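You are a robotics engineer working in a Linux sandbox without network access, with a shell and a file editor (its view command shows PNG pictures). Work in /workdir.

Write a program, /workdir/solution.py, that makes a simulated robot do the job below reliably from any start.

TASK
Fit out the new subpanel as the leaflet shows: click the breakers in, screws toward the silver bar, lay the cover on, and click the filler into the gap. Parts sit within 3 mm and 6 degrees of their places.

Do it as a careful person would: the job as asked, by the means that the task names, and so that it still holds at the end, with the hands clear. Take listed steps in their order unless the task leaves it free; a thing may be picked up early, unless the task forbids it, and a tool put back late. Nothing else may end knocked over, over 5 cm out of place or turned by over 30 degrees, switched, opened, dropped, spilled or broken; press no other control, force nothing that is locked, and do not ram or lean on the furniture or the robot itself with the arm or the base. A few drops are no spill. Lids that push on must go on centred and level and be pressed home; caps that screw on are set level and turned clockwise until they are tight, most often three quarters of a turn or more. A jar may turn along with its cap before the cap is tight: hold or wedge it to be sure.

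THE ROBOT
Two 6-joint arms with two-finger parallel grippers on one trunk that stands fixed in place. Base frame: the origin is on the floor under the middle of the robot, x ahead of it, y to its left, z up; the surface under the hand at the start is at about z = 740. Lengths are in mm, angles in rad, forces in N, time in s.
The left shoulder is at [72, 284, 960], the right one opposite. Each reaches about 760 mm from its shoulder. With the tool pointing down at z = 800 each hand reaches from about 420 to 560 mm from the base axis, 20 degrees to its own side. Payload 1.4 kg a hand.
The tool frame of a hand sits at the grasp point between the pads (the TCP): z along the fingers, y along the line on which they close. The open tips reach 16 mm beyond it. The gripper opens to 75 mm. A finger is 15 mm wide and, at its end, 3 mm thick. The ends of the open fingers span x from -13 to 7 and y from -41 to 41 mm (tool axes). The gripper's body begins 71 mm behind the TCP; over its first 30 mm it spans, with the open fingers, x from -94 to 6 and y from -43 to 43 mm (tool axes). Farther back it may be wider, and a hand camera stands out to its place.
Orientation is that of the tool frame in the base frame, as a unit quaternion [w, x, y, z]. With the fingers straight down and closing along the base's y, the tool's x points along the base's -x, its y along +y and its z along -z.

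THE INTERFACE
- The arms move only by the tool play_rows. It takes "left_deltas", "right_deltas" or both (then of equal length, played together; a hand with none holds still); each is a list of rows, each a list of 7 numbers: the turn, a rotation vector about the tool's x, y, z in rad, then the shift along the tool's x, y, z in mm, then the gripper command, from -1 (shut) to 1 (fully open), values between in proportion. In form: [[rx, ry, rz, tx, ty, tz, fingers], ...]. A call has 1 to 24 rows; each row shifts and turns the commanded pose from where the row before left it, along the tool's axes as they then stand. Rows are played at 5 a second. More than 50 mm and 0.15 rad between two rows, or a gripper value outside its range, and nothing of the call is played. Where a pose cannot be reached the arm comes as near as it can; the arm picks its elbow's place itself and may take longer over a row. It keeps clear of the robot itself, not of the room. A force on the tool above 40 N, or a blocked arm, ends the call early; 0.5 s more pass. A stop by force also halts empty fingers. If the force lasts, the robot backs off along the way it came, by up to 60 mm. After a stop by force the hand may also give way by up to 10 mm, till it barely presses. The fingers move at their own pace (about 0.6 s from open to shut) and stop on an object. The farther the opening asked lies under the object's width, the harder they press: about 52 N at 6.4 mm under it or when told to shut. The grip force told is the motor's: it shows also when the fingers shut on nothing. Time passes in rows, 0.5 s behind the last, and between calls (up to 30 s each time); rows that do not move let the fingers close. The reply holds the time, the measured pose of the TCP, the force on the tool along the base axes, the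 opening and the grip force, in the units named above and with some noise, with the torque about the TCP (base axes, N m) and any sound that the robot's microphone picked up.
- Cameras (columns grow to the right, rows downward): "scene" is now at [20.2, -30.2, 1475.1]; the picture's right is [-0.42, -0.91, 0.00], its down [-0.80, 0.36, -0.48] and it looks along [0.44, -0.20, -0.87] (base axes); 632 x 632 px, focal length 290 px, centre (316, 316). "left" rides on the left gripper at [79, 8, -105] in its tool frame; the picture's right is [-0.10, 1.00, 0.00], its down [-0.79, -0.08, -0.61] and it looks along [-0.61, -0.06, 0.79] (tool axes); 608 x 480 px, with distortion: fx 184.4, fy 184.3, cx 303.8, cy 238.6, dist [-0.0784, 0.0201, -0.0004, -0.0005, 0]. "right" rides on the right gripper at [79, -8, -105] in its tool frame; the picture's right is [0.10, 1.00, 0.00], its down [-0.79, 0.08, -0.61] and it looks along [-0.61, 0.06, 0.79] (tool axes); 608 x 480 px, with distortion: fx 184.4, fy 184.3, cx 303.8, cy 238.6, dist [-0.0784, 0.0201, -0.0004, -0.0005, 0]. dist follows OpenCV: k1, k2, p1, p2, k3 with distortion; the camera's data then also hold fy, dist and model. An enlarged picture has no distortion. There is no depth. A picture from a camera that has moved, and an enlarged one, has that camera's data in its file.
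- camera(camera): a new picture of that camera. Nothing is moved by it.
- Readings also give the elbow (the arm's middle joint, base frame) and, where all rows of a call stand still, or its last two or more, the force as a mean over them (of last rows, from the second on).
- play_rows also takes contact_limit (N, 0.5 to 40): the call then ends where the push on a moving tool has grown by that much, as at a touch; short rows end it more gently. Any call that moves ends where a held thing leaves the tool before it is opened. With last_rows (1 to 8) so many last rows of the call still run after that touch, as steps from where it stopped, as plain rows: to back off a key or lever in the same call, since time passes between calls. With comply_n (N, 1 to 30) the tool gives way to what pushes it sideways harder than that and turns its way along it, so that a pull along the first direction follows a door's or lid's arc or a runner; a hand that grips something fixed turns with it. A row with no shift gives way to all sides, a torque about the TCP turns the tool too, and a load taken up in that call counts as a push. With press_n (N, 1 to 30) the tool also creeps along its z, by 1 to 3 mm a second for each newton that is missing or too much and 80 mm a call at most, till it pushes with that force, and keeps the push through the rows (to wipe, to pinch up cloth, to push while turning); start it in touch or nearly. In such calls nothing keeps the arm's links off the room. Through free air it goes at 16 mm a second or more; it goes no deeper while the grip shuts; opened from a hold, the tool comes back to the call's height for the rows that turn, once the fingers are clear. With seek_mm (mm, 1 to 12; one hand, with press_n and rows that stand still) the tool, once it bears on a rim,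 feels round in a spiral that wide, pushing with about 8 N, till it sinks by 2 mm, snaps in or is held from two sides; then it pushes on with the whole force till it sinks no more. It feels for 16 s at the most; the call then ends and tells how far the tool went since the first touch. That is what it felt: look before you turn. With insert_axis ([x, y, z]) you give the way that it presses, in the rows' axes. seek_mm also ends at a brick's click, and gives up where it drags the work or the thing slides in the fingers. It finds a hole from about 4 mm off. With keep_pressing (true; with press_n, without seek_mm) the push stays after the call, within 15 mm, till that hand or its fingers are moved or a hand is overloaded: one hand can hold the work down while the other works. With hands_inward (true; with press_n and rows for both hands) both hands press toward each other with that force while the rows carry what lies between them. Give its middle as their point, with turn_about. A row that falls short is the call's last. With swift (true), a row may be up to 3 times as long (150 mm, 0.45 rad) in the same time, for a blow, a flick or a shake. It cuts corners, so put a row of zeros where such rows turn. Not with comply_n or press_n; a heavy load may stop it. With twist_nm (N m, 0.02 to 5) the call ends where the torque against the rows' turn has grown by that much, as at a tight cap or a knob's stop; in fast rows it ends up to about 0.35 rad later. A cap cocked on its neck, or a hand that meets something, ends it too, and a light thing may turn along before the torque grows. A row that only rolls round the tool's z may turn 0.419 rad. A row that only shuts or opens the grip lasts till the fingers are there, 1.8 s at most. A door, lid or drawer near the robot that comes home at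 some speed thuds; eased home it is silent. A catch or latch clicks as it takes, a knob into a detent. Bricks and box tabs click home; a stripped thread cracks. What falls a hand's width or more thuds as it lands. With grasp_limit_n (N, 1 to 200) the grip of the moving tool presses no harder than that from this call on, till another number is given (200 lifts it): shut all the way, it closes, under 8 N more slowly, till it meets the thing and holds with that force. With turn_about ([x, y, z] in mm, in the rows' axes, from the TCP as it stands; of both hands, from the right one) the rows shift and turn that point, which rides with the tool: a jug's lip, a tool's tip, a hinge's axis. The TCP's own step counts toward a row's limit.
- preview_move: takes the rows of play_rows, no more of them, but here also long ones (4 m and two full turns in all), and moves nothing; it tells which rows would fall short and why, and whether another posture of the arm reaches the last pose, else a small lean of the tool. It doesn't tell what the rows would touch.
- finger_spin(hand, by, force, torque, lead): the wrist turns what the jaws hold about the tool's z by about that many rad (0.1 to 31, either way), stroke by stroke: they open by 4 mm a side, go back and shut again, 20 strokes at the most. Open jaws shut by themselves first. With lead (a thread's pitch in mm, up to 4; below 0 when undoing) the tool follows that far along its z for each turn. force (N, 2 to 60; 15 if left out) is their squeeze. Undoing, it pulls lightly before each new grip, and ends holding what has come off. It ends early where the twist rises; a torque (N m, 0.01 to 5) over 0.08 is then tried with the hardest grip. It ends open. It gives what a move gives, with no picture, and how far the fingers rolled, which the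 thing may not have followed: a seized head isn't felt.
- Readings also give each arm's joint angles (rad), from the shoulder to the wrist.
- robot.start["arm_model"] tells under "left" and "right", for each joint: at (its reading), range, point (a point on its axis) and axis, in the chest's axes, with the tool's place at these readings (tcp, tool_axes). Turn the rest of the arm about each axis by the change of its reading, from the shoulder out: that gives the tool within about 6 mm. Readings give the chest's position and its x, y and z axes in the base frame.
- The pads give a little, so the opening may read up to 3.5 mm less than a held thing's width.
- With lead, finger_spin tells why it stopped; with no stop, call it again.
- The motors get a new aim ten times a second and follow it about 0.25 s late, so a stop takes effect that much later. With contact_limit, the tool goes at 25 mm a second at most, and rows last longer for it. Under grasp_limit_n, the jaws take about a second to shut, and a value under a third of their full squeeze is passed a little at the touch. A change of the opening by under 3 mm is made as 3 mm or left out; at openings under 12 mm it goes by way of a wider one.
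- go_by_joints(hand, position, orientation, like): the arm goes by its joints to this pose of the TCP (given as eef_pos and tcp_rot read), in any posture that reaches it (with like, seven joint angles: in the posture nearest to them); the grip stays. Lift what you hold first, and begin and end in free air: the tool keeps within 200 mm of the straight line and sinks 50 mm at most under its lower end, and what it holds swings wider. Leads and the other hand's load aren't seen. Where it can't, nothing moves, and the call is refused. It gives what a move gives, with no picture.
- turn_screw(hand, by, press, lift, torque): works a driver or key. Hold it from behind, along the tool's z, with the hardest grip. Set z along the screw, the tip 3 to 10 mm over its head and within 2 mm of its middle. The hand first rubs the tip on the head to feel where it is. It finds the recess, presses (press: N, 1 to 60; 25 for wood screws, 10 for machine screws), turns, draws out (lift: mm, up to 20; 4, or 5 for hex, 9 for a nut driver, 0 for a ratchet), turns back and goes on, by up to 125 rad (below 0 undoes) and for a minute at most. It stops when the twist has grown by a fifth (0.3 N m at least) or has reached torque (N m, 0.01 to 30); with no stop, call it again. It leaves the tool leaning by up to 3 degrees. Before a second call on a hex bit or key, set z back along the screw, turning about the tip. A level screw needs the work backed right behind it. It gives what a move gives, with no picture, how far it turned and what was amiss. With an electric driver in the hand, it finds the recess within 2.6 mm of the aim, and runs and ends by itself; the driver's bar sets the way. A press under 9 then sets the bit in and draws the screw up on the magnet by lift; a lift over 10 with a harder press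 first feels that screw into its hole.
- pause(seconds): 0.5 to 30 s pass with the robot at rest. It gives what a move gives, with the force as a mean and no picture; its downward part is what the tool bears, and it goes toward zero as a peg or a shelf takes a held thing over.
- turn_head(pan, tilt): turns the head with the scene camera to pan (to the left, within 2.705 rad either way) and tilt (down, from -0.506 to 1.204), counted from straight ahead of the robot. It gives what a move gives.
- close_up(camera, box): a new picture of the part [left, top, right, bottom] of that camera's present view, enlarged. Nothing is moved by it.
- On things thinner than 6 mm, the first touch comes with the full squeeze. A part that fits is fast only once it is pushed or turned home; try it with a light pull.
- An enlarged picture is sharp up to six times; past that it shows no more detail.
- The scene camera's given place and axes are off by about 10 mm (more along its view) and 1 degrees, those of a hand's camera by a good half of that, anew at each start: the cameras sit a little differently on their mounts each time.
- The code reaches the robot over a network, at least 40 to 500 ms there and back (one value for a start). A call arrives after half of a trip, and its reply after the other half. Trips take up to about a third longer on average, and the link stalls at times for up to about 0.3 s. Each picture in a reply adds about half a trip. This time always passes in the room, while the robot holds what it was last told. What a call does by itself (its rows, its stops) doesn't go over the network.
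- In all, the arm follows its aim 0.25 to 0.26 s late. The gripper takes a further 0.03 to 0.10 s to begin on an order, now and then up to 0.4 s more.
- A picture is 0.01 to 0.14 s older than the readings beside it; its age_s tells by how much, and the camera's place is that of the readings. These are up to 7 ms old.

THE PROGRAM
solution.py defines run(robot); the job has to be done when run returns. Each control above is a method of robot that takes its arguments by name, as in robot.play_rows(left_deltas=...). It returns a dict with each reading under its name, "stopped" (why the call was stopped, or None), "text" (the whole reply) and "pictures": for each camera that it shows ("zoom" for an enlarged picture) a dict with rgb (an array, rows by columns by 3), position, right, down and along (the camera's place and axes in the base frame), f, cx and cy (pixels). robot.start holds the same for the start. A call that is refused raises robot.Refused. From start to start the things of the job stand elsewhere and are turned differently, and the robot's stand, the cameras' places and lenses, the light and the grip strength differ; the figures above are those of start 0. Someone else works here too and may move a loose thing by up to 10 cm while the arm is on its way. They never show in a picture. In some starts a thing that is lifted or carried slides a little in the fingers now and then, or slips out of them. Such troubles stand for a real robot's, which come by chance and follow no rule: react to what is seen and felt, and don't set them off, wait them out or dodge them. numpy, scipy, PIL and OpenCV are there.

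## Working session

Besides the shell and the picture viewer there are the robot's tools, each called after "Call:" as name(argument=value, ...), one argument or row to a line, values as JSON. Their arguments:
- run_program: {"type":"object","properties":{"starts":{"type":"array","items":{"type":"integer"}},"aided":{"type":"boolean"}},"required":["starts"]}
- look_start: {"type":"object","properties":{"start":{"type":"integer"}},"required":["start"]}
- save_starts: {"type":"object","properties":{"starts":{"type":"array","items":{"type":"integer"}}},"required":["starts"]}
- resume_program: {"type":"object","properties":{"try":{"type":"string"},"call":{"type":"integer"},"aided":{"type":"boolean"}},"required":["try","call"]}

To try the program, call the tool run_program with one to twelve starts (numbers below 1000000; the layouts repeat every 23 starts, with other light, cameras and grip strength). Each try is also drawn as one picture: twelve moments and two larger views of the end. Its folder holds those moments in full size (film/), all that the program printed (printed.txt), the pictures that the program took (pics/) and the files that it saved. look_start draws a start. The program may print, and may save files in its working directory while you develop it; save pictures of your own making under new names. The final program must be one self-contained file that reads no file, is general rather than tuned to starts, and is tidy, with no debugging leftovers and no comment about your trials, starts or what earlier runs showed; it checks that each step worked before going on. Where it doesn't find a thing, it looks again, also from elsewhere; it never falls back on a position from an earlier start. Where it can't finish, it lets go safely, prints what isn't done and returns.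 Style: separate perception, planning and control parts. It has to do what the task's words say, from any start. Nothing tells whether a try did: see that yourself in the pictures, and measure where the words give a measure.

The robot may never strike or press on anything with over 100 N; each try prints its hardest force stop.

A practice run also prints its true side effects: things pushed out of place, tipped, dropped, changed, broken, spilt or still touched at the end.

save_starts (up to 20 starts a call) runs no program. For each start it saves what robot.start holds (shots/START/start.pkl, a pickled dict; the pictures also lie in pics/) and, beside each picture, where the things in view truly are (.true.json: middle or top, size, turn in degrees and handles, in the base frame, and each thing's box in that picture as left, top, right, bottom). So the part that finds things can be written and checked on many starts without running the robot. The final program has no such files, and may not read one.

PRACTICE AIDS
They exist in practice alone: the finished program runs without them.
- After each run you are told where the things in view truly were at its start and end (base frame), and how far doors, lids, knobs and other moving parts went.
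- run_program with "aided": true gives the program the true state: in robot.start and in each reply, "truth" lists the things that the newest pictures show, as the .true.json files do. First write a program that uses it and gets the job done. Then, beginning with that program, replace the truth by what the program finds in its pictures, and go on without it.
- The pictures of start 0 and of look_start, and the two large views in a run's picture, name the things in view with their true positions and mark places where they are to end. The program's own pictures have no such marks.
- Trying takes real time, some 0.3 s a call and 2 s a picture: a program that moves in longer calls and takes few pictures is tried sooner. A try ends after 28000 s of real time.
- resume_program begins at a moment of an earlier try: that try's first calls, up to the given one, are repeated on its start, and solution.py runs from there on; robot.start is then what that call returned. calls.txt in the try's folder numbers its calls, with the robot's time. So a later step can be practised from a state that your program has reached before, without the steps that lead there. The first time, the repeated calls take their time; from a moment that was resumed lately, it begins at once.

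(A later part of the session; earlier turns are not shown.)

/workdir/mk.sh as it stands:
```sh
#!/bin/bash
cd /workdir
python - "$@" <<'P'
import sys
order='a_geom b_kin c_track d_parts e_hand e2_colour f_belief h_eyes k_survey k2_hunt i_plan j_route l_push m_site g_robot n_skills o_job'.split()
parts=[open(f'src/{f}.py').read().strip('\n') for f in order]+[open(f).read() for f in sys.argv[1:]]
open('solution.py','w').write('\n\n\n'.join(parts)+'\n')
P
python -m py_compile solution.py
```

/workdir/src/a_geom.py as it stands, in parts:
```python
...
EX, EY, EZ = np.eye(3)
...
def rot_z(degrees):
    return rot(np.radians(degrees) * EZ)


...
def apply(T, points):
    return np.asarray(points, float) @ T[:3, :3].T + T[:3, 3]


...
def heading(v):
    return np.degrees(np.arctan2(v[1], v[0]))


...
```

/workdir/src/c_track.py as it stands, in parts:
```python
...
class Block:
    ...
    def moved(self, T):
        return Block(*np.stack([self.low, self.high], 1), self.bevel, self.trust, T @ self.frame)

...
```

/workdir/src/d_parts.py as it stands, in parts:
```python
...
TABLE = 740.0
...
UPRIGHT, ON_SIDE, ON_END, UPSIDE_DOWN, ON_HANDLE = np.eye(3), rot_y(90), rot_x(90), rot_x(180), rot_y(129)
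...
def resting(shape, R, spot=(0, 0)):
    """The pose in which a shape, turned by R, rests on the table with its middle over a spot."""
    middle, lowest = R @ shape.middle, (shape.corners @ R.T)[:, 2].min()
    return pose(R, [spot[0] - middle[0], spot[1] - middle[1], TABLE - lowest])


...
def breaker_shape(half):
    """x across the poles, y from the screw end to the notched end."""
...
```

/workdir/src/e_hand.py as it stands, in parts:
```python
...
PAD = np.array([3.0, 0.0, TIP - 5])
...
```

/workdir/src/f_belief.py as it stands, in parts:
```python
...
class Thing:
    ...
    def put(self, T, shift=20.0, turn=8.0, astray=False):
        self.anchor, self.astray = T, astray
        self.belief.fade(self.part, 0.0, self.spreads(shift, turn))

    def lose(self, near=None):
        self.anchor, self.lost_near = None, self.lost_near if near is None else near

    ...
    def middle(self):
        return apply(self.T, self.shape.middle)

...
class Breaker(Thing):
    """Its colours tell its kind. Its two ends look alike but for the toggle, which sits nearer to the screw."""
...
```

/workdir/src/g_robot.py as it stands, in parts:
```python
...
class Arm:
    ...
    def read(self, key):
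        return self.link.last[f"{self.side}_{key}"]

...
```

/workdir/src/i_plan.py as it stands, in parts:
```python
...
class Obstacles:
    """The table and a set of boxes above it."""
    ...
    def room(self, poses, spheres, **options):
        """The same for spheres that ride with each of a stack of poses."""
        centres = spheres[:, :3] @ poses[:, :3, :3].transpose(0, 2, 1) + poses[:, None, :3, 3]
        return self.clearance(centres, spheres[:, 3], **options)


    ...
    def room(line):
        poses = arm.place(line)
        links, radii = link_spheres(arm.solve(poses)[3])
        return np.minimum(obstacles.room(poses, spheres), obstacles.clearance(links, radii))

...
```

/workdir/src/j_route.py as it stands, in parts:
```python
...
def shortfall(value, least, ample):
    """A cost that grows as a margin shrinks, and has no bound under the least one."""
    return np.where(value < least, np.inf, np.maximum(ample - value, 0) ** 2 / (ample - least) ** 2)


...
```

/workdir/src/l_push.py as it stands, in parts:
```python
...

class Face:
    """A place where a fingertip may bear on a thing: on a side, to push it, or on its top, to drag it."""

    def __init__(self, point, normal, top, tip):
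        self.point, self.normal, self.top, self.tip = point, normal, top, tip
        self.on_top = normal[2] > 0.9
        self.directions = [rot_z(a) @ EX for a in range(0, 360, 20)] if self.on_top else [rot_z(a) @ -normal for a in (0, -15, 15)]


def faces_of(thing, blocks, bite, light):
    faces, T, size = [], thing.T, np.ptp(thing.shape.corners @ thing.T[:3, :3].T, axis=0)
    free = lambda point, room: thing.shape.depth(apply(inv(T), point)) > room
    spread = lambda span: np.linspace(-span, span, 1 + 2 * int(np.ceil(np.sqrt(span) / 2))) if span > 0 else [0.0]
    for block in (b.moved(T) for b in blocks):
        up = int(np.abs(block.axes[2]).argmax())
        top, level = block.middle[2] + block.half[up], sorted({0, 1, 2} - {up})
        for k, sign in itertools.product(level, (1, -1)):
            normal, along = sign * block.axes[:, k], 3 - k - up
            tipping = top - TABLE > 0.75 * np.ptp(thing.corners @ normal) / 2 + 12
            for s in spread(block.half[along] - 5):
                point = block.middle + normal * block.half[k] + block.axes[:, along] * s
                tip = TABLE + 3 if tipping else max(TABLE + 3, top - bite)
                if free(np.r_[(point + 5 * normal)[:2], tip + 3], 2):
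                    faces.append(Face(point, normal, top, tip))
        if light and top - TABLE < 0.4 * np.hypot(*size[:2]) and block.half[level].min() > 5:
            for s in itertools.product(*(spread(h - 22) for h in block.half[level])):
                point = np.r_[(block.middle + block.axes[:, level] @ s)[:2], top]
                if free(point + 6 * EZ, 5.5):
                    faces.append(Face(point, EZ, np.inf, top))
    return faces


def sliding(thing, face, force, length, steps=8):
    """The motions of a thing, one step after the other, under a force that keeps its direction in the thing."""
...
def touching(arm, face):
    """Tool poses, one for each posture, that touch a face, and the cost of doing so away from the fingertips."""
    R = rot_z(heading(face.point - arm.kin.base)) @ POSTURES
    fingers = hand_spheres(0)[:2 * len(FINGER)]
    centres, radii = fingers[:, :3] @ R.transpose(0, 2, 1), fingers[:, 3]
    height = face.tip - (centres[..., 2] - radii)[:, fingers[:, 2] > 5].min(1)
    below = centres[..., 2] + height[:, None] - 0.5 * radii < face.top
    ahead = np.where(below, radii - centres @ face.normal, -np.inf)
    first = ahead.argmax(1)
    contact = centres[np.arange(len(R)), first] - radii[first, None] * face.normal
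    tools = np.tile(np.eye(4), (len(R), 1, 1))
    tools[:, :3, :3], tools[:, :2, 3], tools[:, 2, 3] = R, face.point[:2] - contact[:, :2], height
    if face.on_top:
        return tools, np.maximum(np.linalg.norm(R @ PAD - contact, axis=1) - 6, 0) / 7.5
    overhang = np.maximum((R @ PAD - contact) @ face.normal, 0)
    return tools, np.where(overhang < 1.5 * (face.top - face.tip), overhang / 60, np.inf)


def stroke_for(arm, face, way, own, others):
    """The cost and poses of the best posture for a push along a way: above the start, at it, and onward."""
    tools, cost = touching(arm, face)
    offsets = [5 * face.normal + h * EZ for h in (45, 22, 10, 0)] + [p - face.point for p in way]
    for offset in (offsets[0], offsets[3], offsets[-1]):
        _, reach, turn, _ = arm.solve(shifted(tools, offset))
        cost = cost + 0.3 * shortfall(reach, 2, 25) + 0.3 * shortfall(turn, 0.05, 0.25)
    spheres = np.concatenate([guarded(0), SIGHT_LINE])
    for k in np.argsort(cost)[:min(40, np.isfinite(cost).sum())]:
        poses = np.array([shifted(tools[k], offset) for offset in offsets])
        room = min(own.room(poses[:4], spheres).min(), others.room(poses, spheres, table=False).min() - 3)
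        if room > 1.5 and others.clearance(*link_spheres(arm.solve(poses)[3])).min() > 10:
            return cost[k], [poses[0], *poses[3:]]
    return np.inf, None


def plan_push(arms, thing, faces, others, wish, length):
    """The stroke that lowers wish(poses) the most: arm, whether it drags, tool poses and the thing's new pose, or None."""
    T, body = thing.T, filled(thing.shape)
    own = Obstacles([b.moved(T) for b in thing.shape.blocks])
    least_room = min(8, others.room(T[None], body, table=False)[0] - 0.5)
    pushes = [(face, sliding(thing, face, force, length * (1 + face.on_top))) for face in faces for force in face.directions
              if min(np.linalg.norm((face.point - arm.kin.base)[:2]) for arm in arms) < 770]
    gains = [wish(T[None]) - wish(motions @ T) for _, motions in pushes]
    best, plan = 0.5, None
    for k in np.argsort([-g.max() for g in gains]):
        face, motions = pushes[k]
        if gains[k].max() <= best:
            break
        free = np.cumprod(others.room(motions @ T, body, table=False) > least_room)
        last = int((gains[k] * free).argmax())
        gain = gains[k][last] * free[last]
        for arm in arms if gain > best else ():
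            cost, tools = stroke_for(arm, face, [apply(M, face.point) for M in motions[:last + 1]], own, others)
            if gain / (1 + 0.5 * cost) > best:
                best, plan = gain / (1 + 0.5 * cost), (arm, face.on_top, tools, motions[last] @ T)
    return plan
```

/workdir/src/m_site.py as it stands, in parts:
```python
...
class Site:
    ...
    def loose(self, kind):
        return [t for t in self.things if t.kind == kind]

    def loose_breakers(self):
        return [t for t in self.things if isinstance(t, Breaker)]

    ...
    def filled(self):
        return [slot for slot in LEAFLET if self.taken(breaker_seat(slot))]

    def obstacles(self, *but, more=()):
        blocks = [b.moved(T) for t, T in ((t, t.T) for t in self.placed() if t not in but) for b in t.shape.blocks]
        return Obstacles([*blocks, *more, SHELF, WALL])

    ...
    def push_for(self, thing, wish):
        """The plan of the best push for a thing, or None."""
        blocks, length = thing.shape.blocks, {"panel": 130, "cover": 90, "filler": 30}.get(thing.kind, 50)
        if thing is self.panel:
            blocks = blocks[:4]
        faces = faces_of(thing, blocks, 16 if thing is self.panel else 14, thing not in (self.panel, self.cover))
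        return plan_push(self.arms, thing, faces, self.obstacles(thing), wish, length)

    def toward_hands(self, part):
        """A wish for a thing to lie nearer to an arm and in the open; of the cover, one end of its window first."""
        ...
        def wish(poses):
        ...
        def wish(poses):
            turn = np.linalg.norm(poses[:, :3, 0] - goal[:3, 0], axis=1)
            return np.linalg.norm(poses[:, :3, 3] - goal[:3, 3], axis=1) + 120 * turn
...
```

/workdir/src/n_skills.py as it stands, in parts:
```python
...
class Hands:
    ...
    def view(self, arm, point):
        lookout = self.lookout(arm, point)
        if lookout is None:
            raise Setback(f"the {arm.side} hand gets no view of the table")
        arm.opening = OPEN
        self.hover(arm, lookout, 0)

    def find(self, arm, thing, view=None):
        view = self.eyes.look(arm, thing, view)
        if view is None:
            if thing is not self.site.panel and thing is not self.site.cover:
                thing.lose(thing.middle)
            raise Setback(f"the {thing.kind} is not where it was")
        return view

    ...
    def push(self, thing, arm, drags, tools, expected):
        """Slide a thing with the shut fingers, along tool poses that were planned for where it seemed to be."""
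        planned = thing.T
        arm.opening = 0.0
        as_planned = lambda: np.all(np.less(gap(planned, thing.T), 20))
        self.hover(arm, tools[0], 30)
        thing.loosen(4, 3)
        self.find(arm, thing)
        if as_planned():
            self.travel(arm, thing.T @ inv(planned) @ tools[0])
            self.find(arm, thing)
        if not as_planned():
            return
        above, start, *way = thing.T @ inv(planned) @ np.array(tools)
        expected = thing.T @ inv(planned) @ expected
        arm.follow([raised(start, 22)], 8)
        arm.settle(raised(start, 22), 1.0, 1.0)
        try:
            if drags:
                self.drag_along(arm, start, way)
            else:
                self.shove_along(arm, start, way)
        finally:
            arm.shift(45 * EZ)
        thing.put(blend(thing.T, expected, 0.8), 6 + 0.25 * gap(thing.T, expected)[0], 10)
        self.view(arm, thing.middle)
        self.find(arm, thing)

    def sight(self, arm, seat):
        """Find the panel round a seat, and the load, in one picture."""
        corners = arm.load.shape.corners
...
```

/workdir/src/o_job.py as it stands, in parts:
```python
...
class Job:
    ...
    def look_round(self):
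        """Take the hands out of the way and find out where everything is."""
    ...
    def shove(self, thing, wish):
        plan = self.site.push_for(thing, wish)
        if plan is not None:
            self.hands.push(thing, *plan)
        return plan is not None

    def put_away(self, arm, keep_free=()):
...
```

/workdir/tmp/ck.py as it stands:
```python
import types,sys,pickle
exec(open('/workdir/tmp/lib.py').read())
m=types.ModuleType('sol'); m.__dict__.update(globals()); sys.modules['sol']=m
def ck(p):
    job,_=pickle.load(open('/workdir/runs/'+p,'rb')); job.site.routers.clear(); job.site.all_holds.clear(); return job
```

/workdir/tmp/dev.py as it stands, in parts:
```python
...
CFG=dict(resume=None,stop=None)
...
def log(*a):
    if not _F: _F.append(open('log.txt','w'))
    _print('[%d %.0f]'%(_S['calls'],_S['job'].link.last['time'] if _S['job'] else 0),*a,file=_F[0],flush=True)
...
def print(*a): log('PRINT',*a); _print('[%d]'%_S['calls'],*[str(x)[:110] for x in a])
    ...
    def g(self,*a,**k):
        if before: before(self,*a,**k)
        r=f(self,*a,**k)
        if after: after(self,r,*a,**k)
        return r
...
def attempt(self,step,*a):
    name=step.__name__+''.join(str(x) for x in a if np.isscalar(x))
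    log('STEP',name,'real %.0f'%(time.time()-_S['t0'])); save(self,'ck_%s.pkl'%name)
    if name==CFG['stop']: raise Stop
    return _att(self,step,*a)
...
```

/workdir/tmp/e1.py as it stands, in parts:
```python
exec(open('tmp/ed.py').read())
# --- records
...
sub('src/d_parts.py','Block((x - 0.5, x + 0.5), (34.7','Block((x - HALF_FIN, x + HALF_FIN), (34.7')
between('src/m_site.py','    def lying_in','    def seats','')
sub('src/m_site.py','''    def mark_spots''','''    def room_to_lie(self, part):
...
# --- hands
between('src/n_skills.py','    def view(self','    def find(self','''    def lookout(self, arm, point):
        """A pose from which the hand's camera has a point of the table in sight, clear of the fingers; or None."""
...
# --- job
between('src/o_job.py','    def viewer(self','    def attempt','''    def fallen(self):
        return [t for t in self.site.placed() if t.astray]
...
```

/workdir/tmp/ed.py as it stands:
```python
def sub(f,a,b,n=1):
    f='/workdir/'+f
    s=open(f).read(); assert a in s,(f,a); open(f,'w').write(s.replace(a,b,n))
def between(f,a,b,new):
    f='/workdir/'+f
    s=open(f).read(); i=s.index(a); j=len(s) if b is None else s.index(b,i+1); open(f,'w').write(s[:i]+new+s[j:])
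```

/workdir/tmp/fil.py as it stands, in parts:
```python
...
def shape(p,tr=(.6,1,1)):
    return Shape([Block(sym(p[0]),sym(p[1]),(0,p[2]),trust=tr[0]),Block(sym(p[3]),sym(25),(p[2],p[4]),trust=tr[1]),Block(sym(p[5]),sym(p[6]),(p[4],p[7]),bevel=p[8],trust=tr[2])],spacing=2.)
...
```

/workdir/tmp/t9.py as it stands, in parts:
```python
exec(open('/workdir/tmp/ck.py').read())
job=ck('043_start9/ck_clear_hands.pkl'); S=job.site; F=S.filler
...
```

```bash
cd /workdir; python - <<'E'
exec(open('tmp/ed.py').read())
f='src/l_push.py'
between(f,'class Face:','def faces_of','''class Face:
    """A place where a fingertip may bear on a thing: a side to push it by, or its top or a top edge to drag it by."""

    def __init__(self, point, normal, top, tip, drags=False):
        self.point, self.normal, self.top, self.tip, self.drags = point, normal, top, tip, drags
        self.on_top = normal[2] > 0.9
        self.standoff = 5 * EZ + 2 * normal * [1, 1, 0] if drags else 5 * normal
        angles = range(0, 360, 20) if self.on_top else (0, -20, 20, -40, 40) if drags else (0, -15, 15)
        self.directions = [rot_z(angle) @ (EX if self.on_top else -normal) for angle in angles]


''')
sub(f,'''        for k, sign in itertools.product(level, (1, -1)):
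''','''        draggable = light and top - TABLE < 0.4 * np.hypot(*size[:2]) and block.half[level].min() > 5
        for k, sign in itertools.product(level, (1, -1)):
''')
sub(f,'''                    faces.append(Face(point, normal, top, tip))
        if light and top - TABLE < 0.4 * np.hypot(*size[:2]) and block.half[level].min() > 5:
''','''                    faces.append(Face(point, normal, top, tip))
                if draggable and all(free(np.r_[(point + d * normal)[:2], top + h], 3) for d, h in ((-2, 4), (10, -3))):
                    faces.append(Face(point, normal, top, top - 3, True))
        if draggable:
''')
sub(f,'Face(point, EZ, np.inf, top)','Face(point, EZ, np.inf, top, True)')
sub(f,'''    overhang = np.maximum((R @ PAD - contact) @ face.normal, 0)
''','''    if face.drags:
        return tools, 0.5 * shortfall(R[:, :, 2] @ face.normal, 0.5, 0.8)
    overhang = np.maximum((R @ PAD - contact) @ face.normal, 0)
''')
sub(f,'[5 * face.normal + h * EZ','[face.standoff + h * EZ')
between(f,'def plan_push',None,'''def plan_push(arms, thing, faces, others, wish, length, top_grip):
    """The stroke that lowers wish(poses) the most: arm, face, tool poses and the thing's new pose, or None."""
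    T, body = thing.T, filled(thing.shape)
    own = Obstacles([b.moved(T) for b in thing.shape.blocks])
    least_room = min(8, others.room(T[None], body, table=False)[0] - 0.5)
    pushes = [(face, sliding(thing, face, force, length * (1 + face.drags))) for face in faces for force in face.directions
              if min(np.linalg.norm((face.point - arm.kin.base)[:2]) for arm in arms) < 770]
    gains = [(wish(T[None]) - wish(motions @ T)) * (top_grip if face.on_top else 1) for face, motions in pushes]
    best, plan = 0.5, None
    for k in np.argsort([-g.max() for g in gains]):
        face, motions = pushes[k]
        if gains[k].max() <= best:
            break
        free = np.cumprod(others.room(motions @ T, body, table=False) > least_room)
        last = int((gains[k] * free).argmax())
        gain = gains[k][last] * free[last]
        for arm in arms if gain > best else ():
            cost, tools = stroke_for(arm, face, [apply(M, face.point) for M in motions[:last + 1]], own, others)
            if gain / (1 + 0.5 * cost) > best:
                best, plan = gain / (1 + 0.5 * cost), (arm, face, tools, motions[last] @ T)
    return plan
''')
sub('src/m_site.py','self.obstacles(thing), wish, length)','self.obstacles(thing), wish, length, self.top_grip)')
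sub('src/o_job.py','''        plan = self.site.push_for(thing, wish)
        if plan is not None:
            self.hands.push(thing, *plan)
        return plan is not None
''','''        """Slide a thing one stroke, if any helps; and note how well it follows a finger that only presses on its top."""
        plan, start = self.site.push_for(thing, wish), thing.middle
        if plan is None:
            return False
        arm, face, tools, expected = plan
        if self.hands.push(thing, arm, face.drags, tools, expected) and face.on_top:
            share = np.linalg.norm(thing.middle - start) / np.linalg.norm(apply(expected, thing.shape.middle) - start)
            self.site.top_grip = np.clip(share ** 2, 0.05, 0.5)
        return True
''')
sub('src/n_skills.py','''        if not as_planned():
            return
''','''        if not as_planned():
            return False
''')
sub('src/n_skills.py','''        self.view(arm, thing.middle)
        self.find(arm, thing)

''','''        self.view(arm, thing.middle)
        self.find(arm, thing)
        return True

''')
sub('src/n_skills.py','''"""Slide a thing with the shut fingers, along tool poses that were planned for where it seemed to be."""''','''"""Slide a thing with the shut fingers along some tool poses, if it lies as they were planned for. Gives whether."""''')
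E
sed -n 1,75p src/m_site.py; cat src/f_belief.py
```

```text
# ======================================================================================
# Planning: the things on the table, and what to do with them next
# ======================================================================================

SHELF = Block((-200, 160), sym(420), (0, 900))
WALL = Block((950, 1100), sym(1500), (0, 2000))
COVER_SEAT = pose(None, [0, 0, 60.0])
FILLER_SEAT = pose(None, [slot_x(GAP_SLOT), SLOT_LINE + 0.25, 71.3])


def breaker_seat(slot):
    return pose(None, [slot_x(slot), SLOT_LINE, SLOT_FLOOR - 0.8])


class Site:
    """The things of the job. A part that is in its seat becomes a piece of the panel."""

    def __init__(self, belief, arms):
        self.arms = arms
        self.leaflet, self.panel = Thing(belief, "leaflet", leaflet_shape()), Thing(belief, "panel", panel_shape())
        self.cover, self.filler = Thing(belief, "cover", cover_shape()), Thing(belief, "filler", filler_shape())
        single, double = breaker_shape(12.6), breaker_shape(25.2)
        breakers = [Breaker(belief, kind, double if kind == "double" else single) for kind in LEAFLET.values()]
        self.things = [self.leaflet, self.panel, self.cover, self.filler, *breakers]
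        self.seated, self.routers, self.all_holds, self.spots = [], {}, {}, None

    def placed(self):
        return [t for t in self.things if t.anchor is not None]

    def loose(self, kind):
        return [t for t in self.things if t.kind == kind]

    def loose_breakers(self):
        return [t for t in self.things if isinstance(t, Breaker)]

    def sort_breakers(self):
        """Deal the kinds out anew among the loose breakers, by all that has been seen of them."""
        breakers = self.loose_breakers()
        costs = np.reshape([b.misfits[other.kind] + 1e3 * (b.shape is not other.shape) - 0.1 * (b is other)
                            for b in breakers for other in breakers], (len(breakers),) * 2)
        for breaker, kind in zip(breakers, [breakers[k].kind for k in linear_sum_assignment(costs)[1]]):
            breaker.kind = kind

    def attach(self, part, seat):
        self.things.remove(part)
        self.seated.append((part, seat))
        self.panel.shape = self.panel.shape.joined(part.shape, seat)

    def taken(self, seat):
        return any(np.allclose(seat, other) for _, other in self.seated)

    def filled(self):
        return [slot for slot in LEAFLET if self.taken(breaker_seat(slot))]

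    def obstacles(self, *but, more=()):
        blocks = [b.moved(T) for t, T in ((t, t.T) for t in self.placed() if t not in but) for b in t.shape.blocks]
        return Obstacles([*blocks, *more, SHELF, WALL])

    def obstacles_beside(self, part):
        """The obstacles to picking a part up. What a fallen one lies on cannot reach up into it, so it gets leeway."""
        blocks = [b.moved(t.T) for t in self.placed() if t is not part for b in t.shape.blocks]
        leeway = pose(None, -EZ * part.astray * (25.0 if part is self.cover else 2.5))
        return Obstacles([*(b.moved(leeway) for b in blocks), SHELF, WALL])

    def obstacles_round(self, seat):
        """The obstacles without the part in a seat."""
        blocks = [b.moved(self.panel.T) for b in self.panel.shape.blocks if not np.allclose(b.frame, seat)]
        return self.obstacles(self.panel, more=blocks)

    def room_to_lie(self, part):
        """A measure of the room that a part has at a stack of poses. The panel's fins go into a breaker."""
        blocks = [b.moved(self.panel.T) for b in self.panel.shape.blocks if b.half[0] > HALF_FIN + 0.1]
        obstacles, body = self.obstacles(self.panel, more=blocks), filled(part.shape, 20)
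        return lambda poses: obstacles.room(poses, body)

# ======================================================================================
# Perception: what is believed about the places of things and the errors of the readings
# ======================================================================================

class Belief:
    """One Gaussian over all unknowns; each owner keeps the indices of its own."""

    def __init__(self):
        self.mean, self.cov = np.zeros(0), np.zeros((0, 0))

    def add(self, spreads, mean=0.0):
        part = np.arange(len(spreads)) + len(self.mean)
        self.mean, self.cov = np.pad(self.mean, (0, len(part))), np.pad(self.cov, (0, len(part)))
        self.fade(part, 0.0, spreads)
        self.mean[part] = mean
        return part

    def fade(self, part, keep, spreads):
        """Keep only a share of what was known about some unknowns."""
        self.mean[part] *= keep
        self.cov[part] *= keep
        self.cov[:, part] *= keep
        self.cov[part, part] += (1 - keep ** 2) * np.square(spreads)

    def relation(self, sensor, thing, noise):
        """How the thing's pose as seen by the sensor depends on the unknowns, and its freedom."""
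        H = np.zeros((6, len(self.mean)))
        H[:, sensor.part] = -sensor.errors(thing.middle)
        H[:, thing.part] = np.eye(6)
        return H, np.linalg.cholesky(H @ self.cov @ H.T + np.diag(np.square(noise))).T

    def absorb(self, H, spread, step, information):
        """Take in a fit that was made with the freedom that relation gave."""
        gain = self.cov @ H.T @ np.linalg.inv(spread)
        self.mean += gain @ step
        self.cov -= gain @ (np.eye(6) - np.linalg.inv(information)) @ gain.T


class Thing:
    """Something that rests level on the table, or else lies astray in any pose. Its place is unknown until it is put."""

    def __init__(self, belief, kind, shape):
        self.belief, self.kind, self.shape = belief, kind, shape
        self.part, self.anchor, self.lost_near, self.astray = belief.add(np.zeros(6)), None, None, False

    def spreads(self, shift, turn):
        return np.repeat([shift, np.radians(turn)], 3) * (1 if self.astray else np.array([1, 1, 0, 0, 0, 1]))

    def put(self, T, shift=20.0, turn=8.0, astray=False):
        self.anchor, self.astray = T, astray
        self.belief.fade(self.part, 0.0, self.spreads(shift, turn))

    def lose(self, near=None):
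        self.anchor, self.lost_near = None, self.lost_near if near is None else near

    def loosen(self, shift, turn):
        self.belief.cov[self.part, self.part] += self.spreads(shift, turn) ** 2

    @property
    def T(self):
        return nudged(self.anchor, self.belief.mean[self.part], apply(self.anchor, self.shape.middle))

    @property
    def middle(self):
        return apply(self.T, self.shape.middle)

    @property
    def corners(self):
        return apply(self.T, self.shape.corners)

    def forget(self):
        """Drop what was learnt by reconsider and examine."""

    def reconsider(self, view, fit, solids):
        """Change over to a look-alike pose if that suits the pictures better. Gives whether it did."""
        return False

    def examine(self, view, solids):
        """Learn from a picture what its outline does not tell."""


def best_twin(view, shape, T, solids, level=True):
    """Of the turns that leave a breaker's body in place but not its nose, the one that fits best, and its score."""
    body, lowest = shape.blocks[0], lambda P: apply(P, shape.corners)[:, 2].min()
    turns = [rot_x(180)] + ([rot_y(90), rot_y(-90)] if body.half[0] > 20 else [])
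    twins = [pose(R, body.middle - R @ body.middle) for R in turns]
    return max([(twin, fit_shape(view, shape, T @ twin, freedom(1, 1), (4, 3), solids).score) for twin in twins
                if not level or lowest(T @ twin) > lowest(T) - 3], key=lambda entry: entry[1], default=(None, 0.0))


class Breaker(Thing):
    """Its colours tell its kind. Its two ends look alike but for the toggle, which sits nearer to the screw."""

    def __init__(self, belief, kind, shape):
        super().__init__(belief, kind, shape)
        self.forget()

    def forget(self):
        self.sure_of_nose, self.sure_of_ends, self.misfits = 0.02, 0.0, dict.fromkeys(COLOURS, 0.0)

    def reconsider(self, view, fit, solids):
        twin, score = best_twin(view, self.shape, fit.T, solids, not self.astray)
        self.sure_of_nose = min(self.sure_of_nose + fit.score - score, 0.4)
        if self.sure_of_nose >= 0:
            return False
        self.anchor = self.anchor @ twin
        self.forget()
        return True

    def examine(self, view, solids):
        self.sure_of_ends += read_toggle(view, self.shape, self.T, solids)[1]
        if self.sure_of_ends < 0:
            self.anchor, self.sure_of_ends = self.anchor @ HALF_TURN, -self.sure_of_ends
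        if not self.astray:
            for kind, misfit in colour_misfits(view, self.shape, self.T, solids).items():
                self.misfits[kind] += misfit
```

```bash
cd /workdir; python - <<'E'
exec(open('tmp/ed.py').read())
sub('src/m_site.py','''self.spots = [], {}, {}, None
''','''self.spots = [], {}, {}, None
        self.top_grip = 0.5
''')
E
echo "Site.top_grip=0.5" >> tmp/dev.py; echo "Site.top_grip=0.5" >> tmp/ck.py
cat > tmp/t1.py <<'E'
exec(open('tmp/ck.py').read())
import time
job=ck('046_start28/ck_fit_breaker1.5.pkl'); s=job.site; f=s.filler; arm=job.arms[1]
single=Breaker(f.belief,'twenty',breaker_shape(12.6)); dbl=s.loose('double')[0]; s.things.append(single)
rng=np.random.default_rng(0)
s.top_grip=0.05
for thing,R in ((f,UPRIGHT),(single,ON_SIDE),(dbl,ON_SIDE),(single,UPRIGHT)):
  for t in (f,single,dbl): t.lose()
  for r in (680,710,735):
    out=[]
    for yaw in range(0,360,45):
        p=arm.kin.base[:2]+r*rot_z(-28)[:2,0]
        thing.put(resting(thing.shape,rot_z(yaw+10)@R,p)); t0=time.time()
        w=s.toward_hands(thing); plan=s.push_for(thing,w)
        if plan is None: out.append('none'); continue
        a,face,tools,e=plan
        out.append('%s%.0f/e%.0f'%('T' if face.on_top else 'H' if face.drags else 'P',(w(thing.T[None])-w(e[None]))[0],np.degrees(np.arcsin(-tools[0][2,2]))))
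    print(thing.kind,R[2].round(),r,out,'%.1fs'%(time.time()-t0),flush=True)
E
python tmp/t1.py
```

```text
filler [0. 0. 1.] 680 ['H60/e20', 'H60/e20', 'H59/e20', 'H60/e20', 'H60/e20', 'H60/e20', 'H59/e20', 'H60/e20'] 0.1s
filler [0. 0. 1.] 710 ['H60/e20', 'H60/e20', 'H59/e20', 'H60/e20', 'H60/e20', 'H60/e20', 'H59/e20', 'H60/e20'] 0.1s
filler [0. 0. 1.] 735 ['H58/e25', 'P4/e31', 'H58/e25', 'H46/e20', 'H58/e25', 'P4/e31', 'H58/e25', 'H46/e20'] 0.2s
twenty [-1.  0.  0.] 680 ['H98/e25', 'H99/e25', 'H96/e20', 'H99/e20', 'H96/e25', 'H99/e20', 'H100/e20', 'H99/e20'] 0.2s
twenty [-1.  0.  0.] 710 ['H93/e25', 'H83/e20', 'H83/e25', 'H19/e20', 'H76/e20', 'H55/e20', 'H100/e25', 'H99/e20'] 0.2s
twenty [-1.  0.  0.] 735 ['H25/e20', 'T99/e20', 'H30/e20', 'T99/e20', 'H28/e20', 'H15/e20', 'H28/e20', 'H15/e20'] 0.4s
double [-1.  0.  0.] 680 ['none', 'H99/e25', 'none', 'H99/e20', 'none', 'H99/e25', 'none', 'H99/e20'] 0.2s
double [-1.  0.  0.] 710 ['none', 'H83/e20', 'none', 'H99/e20', 'none', 'H98/e20', 'none', 'H99/e20'] 0.2s
double [-1.  0.  0.] 735 ['none', 'T99/e20', 'none', 'T99/e20', 'none', 'H15/e20', 'none', 'H30/e20'] 0.3s
twenty [0. 0. 1.] 680 ['none', 'P6/e31', 'none', 'P13/e31', 'none', 'P6/e31', 'none', 'P13/e31'] 0.2s
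twenty [0. 0. 1.] 710 ['none', 'P5/e31', 'none', 'P2/e31', 'none', 'P5/e31', 'none', 'P2/e31'] 0.2s
twenty [0. 0. 1.] 735 ['none', 'P1/e31', 'none', 'P1/e31', 'none', 'P1/e31', 'none', 'P1/e31'] 0.2s
```

```bash
cd /workdir; python - <<'E'
exec(open('tmp/ed.py').read())
f='src/l_push.py'
sub(f,'''    faces, T, size = [], thing.T, np.ptp(thing.shape.corners @ thing.T[:3, :3].T, axis=0)
''','''    faces, T, radius = [], thing.T, np.linalg.norm((thing.corners - thing.middle)[:, :2], axis=1).max()
''')
sub(f,'''        draggable = light and top - TABLE < 0.4 * np.hypot(*size[:2]) and block.half[level].min() > 5
''','''        draggable = light and block.half[level].min() > 5
''')
sub(f,'''            tipping = top - TABLE > 0.75 * np.ptp(thing.corners @ normal) / 2 + 12
''','''            length = np.ptp(thing.corners @ normal)
''')
sub(f,'''tip = TABLE + 3 if tipping else max''','''tip = TABLE + 3 if top - TABLE > 0.375 * length + 12 else max''')
sub(f,'''                if draggable and all(free(np.r_[(point + d * normal)[:2], top + h], 3) for d, h in ((-2, 4), (10, -3))):
''','''                open_edge = all(free(np.r_[(point + d * normal)[:2], top + h], 3) for d, h in ((-2, 4), (10, -3)))
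                if draggable and open_edge and top - TABLE < length:
''')
sub(f,'''        if draggable:
''','''        if draggable and top - TABLE < radius:
''')
E
python tmp/t1.py; cat > tmp/cfg.py <<'E'
def main(job):
    job.attempt(job.prepare)
    s=job.site
    def trial(f,wish=None):
        p=f.middle.copy(); y=heading(f.T[:3,1])
        plan=s.push_for(f,wish or s.toward_hands(f))
        if plan is None: return log('RESULT none',f.kind)
        a,face,tools,e=plan
        try: job.hands.push(f,a,face.drags,tools,e)
        except Setback as x: log('setback',x); job.look_round()
        d=apply(e,f.shape.middle)-p
        log('RESULT',f.kind,'T' if face.on_top else 'H' if face.drags else 'P','elev %.0f'%np.degrees(np.arcsin(-tools[0][2,2])),'want',d[:2],'%.0f'%(heading(e[:3,1])-y),'got',(f.middle-p)[:2],'%.0f'%(heading(f.T[:3,1])-y))
    s.top_grip=0.05
    trial(s.filler); trial(s.filler)
    for b in sorted(s.loose_breakers(),key=lambda b:-min(np.linalg.norm((b.middle-a.kin.base)[:2]) for a in job.arms))[:5]:
        base=min((a.kin.base[:2] for a in job.arms),key=lambda q:np.linalg.norm(b.middle[:2]-q))
        trial(b,lambda P:np.linalg.norm((P@np.r_[b.shape.middle,1])[:,:2]-base,axis=1))
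CFG['main']=main
E
./mk.sh tmp/dev.py tmp/cfg.py
```

```text
filler [0. 0. 1.] 680 ['H60/e20', 'H60/e20', 'H59/e20', 'H60/e20', 'H60/e20', 'H60/e20', 'H59/e20', 'H60/e20'] 0.1s
filler [0. 0. 1.] 710 ['H60/e20', 'H60/e20', 'H59/e20', 'H60/e20', 'H60/e20', 'H60/e20', 'H59/e20', 'H60/e20'] 0.1s
filler [0. 0. 1.] 735 ['H58/e25', 'P4/e31', 'H58/e25', 'H46/e20', 'H58/e25', 'P4/e31', 'H58/e25', 'H46/e20'] 0.2s
twenty [-1.  0.  0.] 680 ['H98/e25', 'H99/e25', 'H96/e20', 'H99/e20', 'H96/e25', 'H99/e20', 'H100/e20', 'H99/e20'] 0.2s
twenty [-1.  0.  0.] 710 ['H93/e25', 'H83/e20', 'H83/e25', 'H19/e20', 'H76/e20', 'H55/e20', 'H100/e25', 'H99/e20'] 0.2s
twenty [-1.  0.  0.] 735 ['H25/e20', 'T99/e20', 'H30/e20', 'T99/e20', 'H28/e20', 'H15/e20', 'H28/e20', 'H15/e20'] 0.4s
double [-1.  0.  0.] 680 ['H98/e25', 'H99/e25', 'H98/e20', 'H99/e20', 'H100/e20', 'H99/e25', 'H100/e20', 'H99/e20'] 0.2s
double [-1.  0.  0.] 710 ['H93/e25', 'H83/e20', 'H92/e20', 'H99/e20', 'H92/e25', 'H98/e20', 'H100/e25', 'H99/e20'] 0.2s
double [-1.  0.  0.] 735 ['H35/e25', 'T99/e20', 'H30/e20', 'T99/e20', 'H28/e20', 'H15/e20', 'H35/e25', 'H30/e20'] 0.4s
twenty [0. 0. 1.] 680 ['H82/e38', 'H87/e20', 'H94/e38', 'H15/e20', 'H82/e38', 'H99/e38', 'H94/e31', 'H15/e20'] 0.3s
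twenty [0. 0. 1.] 710 ['H81/e25', 'H88/e20', 'H88/e31', 'P2/e31', 'H81/e20', 'H88/e25', 'H88/e20', 'P2/e31'] 0.4s
twenty [0. 0. 1.] 735 ['H33/e25', 'P1/e31', 'H42/e25', 'P1/e31', 'H44/e20', 'P1/e31', 'H42/e20', 'P1/e31'] 0.4s
```

Call:
run_program(
  starts=[28],
  aided=true,
)

```text
start 28: the program ran to its end; ended at 379 s after 298 calls; force stops 0; side effects: none; picture: runs/049_start28/film.png
truly, at the start (base frame, mm): new subpanel middle [455.0, -227.0, 774.0], turned -10.0 degrees; subpanel cover middle [776.0, 146.0, 750.0], turned -95.0 degrees; double breaker middle [496.0, 255.0, 765.0], turned 34.0 degrees; twenty amp breaker middle [514.0, -3.0, 752.0], turned -106.0 degrees; fifteen amp breaker middle [540.0, -665.0, 752.0], turned -44.0 degrees; ground fault breaker middle [521.0, 178.0, 752.0], turned -147.0 degrees; twenty amp breaker middle [379.0, 60.0, 752.0], turned 11.0 degrees; fifteen amp breaker middle [493.0, -554.0, 752.0], turned 151.0 degrees; fifteen amp breaker middle [394.0, -695.0, 752.0], turned -113.0 degrees; twenty amp breaker middle [488.0, -446.0, 752.0], turned 110.0 degrees; filler plate middle [723.0, -606.0, 750.0], turned -125.0 degrees
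truly, at the end (base frame, mm): new subpanel middle [455.0, -227.0, 774.0], turned -10.0 degrees; subpanel cover middle [776.0, 146.0, 750.0], turned -95.0 degrees; double breaker middle [496.0, 255.0, 765.0], turned 34.0 degrees; twenty amp breaker middle [439.0, 67.0, 752.0], turned -98.0 degrees; fifteen amp breaker middle [455.0, -656.0, 752.0], turned -46.0 degrees; ground fault breaker middle [454.0, 153.0, 752.0], turned -151.0 degrees; twenty amp breaker middle [369.0, 64.0, 752.0], turned 9.0 degrees; fifteen amp breaker middle [393.0, -522.0, 752.0], turned 152.0 degrees; fifteen amp breaker middle [323.0, -615.0, 752.0], turned -114.0 degrees; twenty amp breaker middle [488.0, -446.0, 752.0], turned 110.0 degrees; filler plate middle [630.0, -537.0, 750.0], turned -128.0 degrees
```

```bash
cd /workdir; grep -E "TRY|RESULT|feel|setback|!|Error" runs/049_start28/log.txt | cut -c1-160
```

```text
[49 86]     feel left -10.2 [-9.0, 3.4, 9.8]
[68 106] RESULT filler H elev 20 want [-55.   21.2] -13 got [-53.3  18.2] -2
[84 124]     feel left -4.6 [-5.1, 2.8, 5.7]
[102 144] RESULT filler H elev 31 want [-35.   48.4] 6 got [-36.2  50.8] -1
[121 165]     feel left -10.5 [-3.0, 2.2, 8.9]
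[139 186] RESULT fifteen H elev 31 want [-76.6  15.5] 337 got [-82.3   5.3] -2
[159 215]     feel left -10.2 [-2.6, 2.0, 11.0]
[179 237] RESULT twenty H elev 31 want [-57.6  76. ] -20 got [-77.3  69.7] -1
[201 266]     feel left -11.4 [0.9, 1.7, 11.1]
[221 288] RESULT fifteen H elev 31 want [-58.6  80.6] -6 got [-70.5  77.8] 0
[238 307]     feel left -11.4 [-2.6, 0.9, 8.9]
[259 331] RESULT fifteen H elev 31 want [-88.9  38.8] -16 got [-98.6  33.3] 1
[278 356]     feel left -11.5 [-2.8, -0.3, 10.8]
[298 378] RESULT ground fault H elev 31 want [-60.3 -16.4] -23 got [-68.7 -23.8] -5
```

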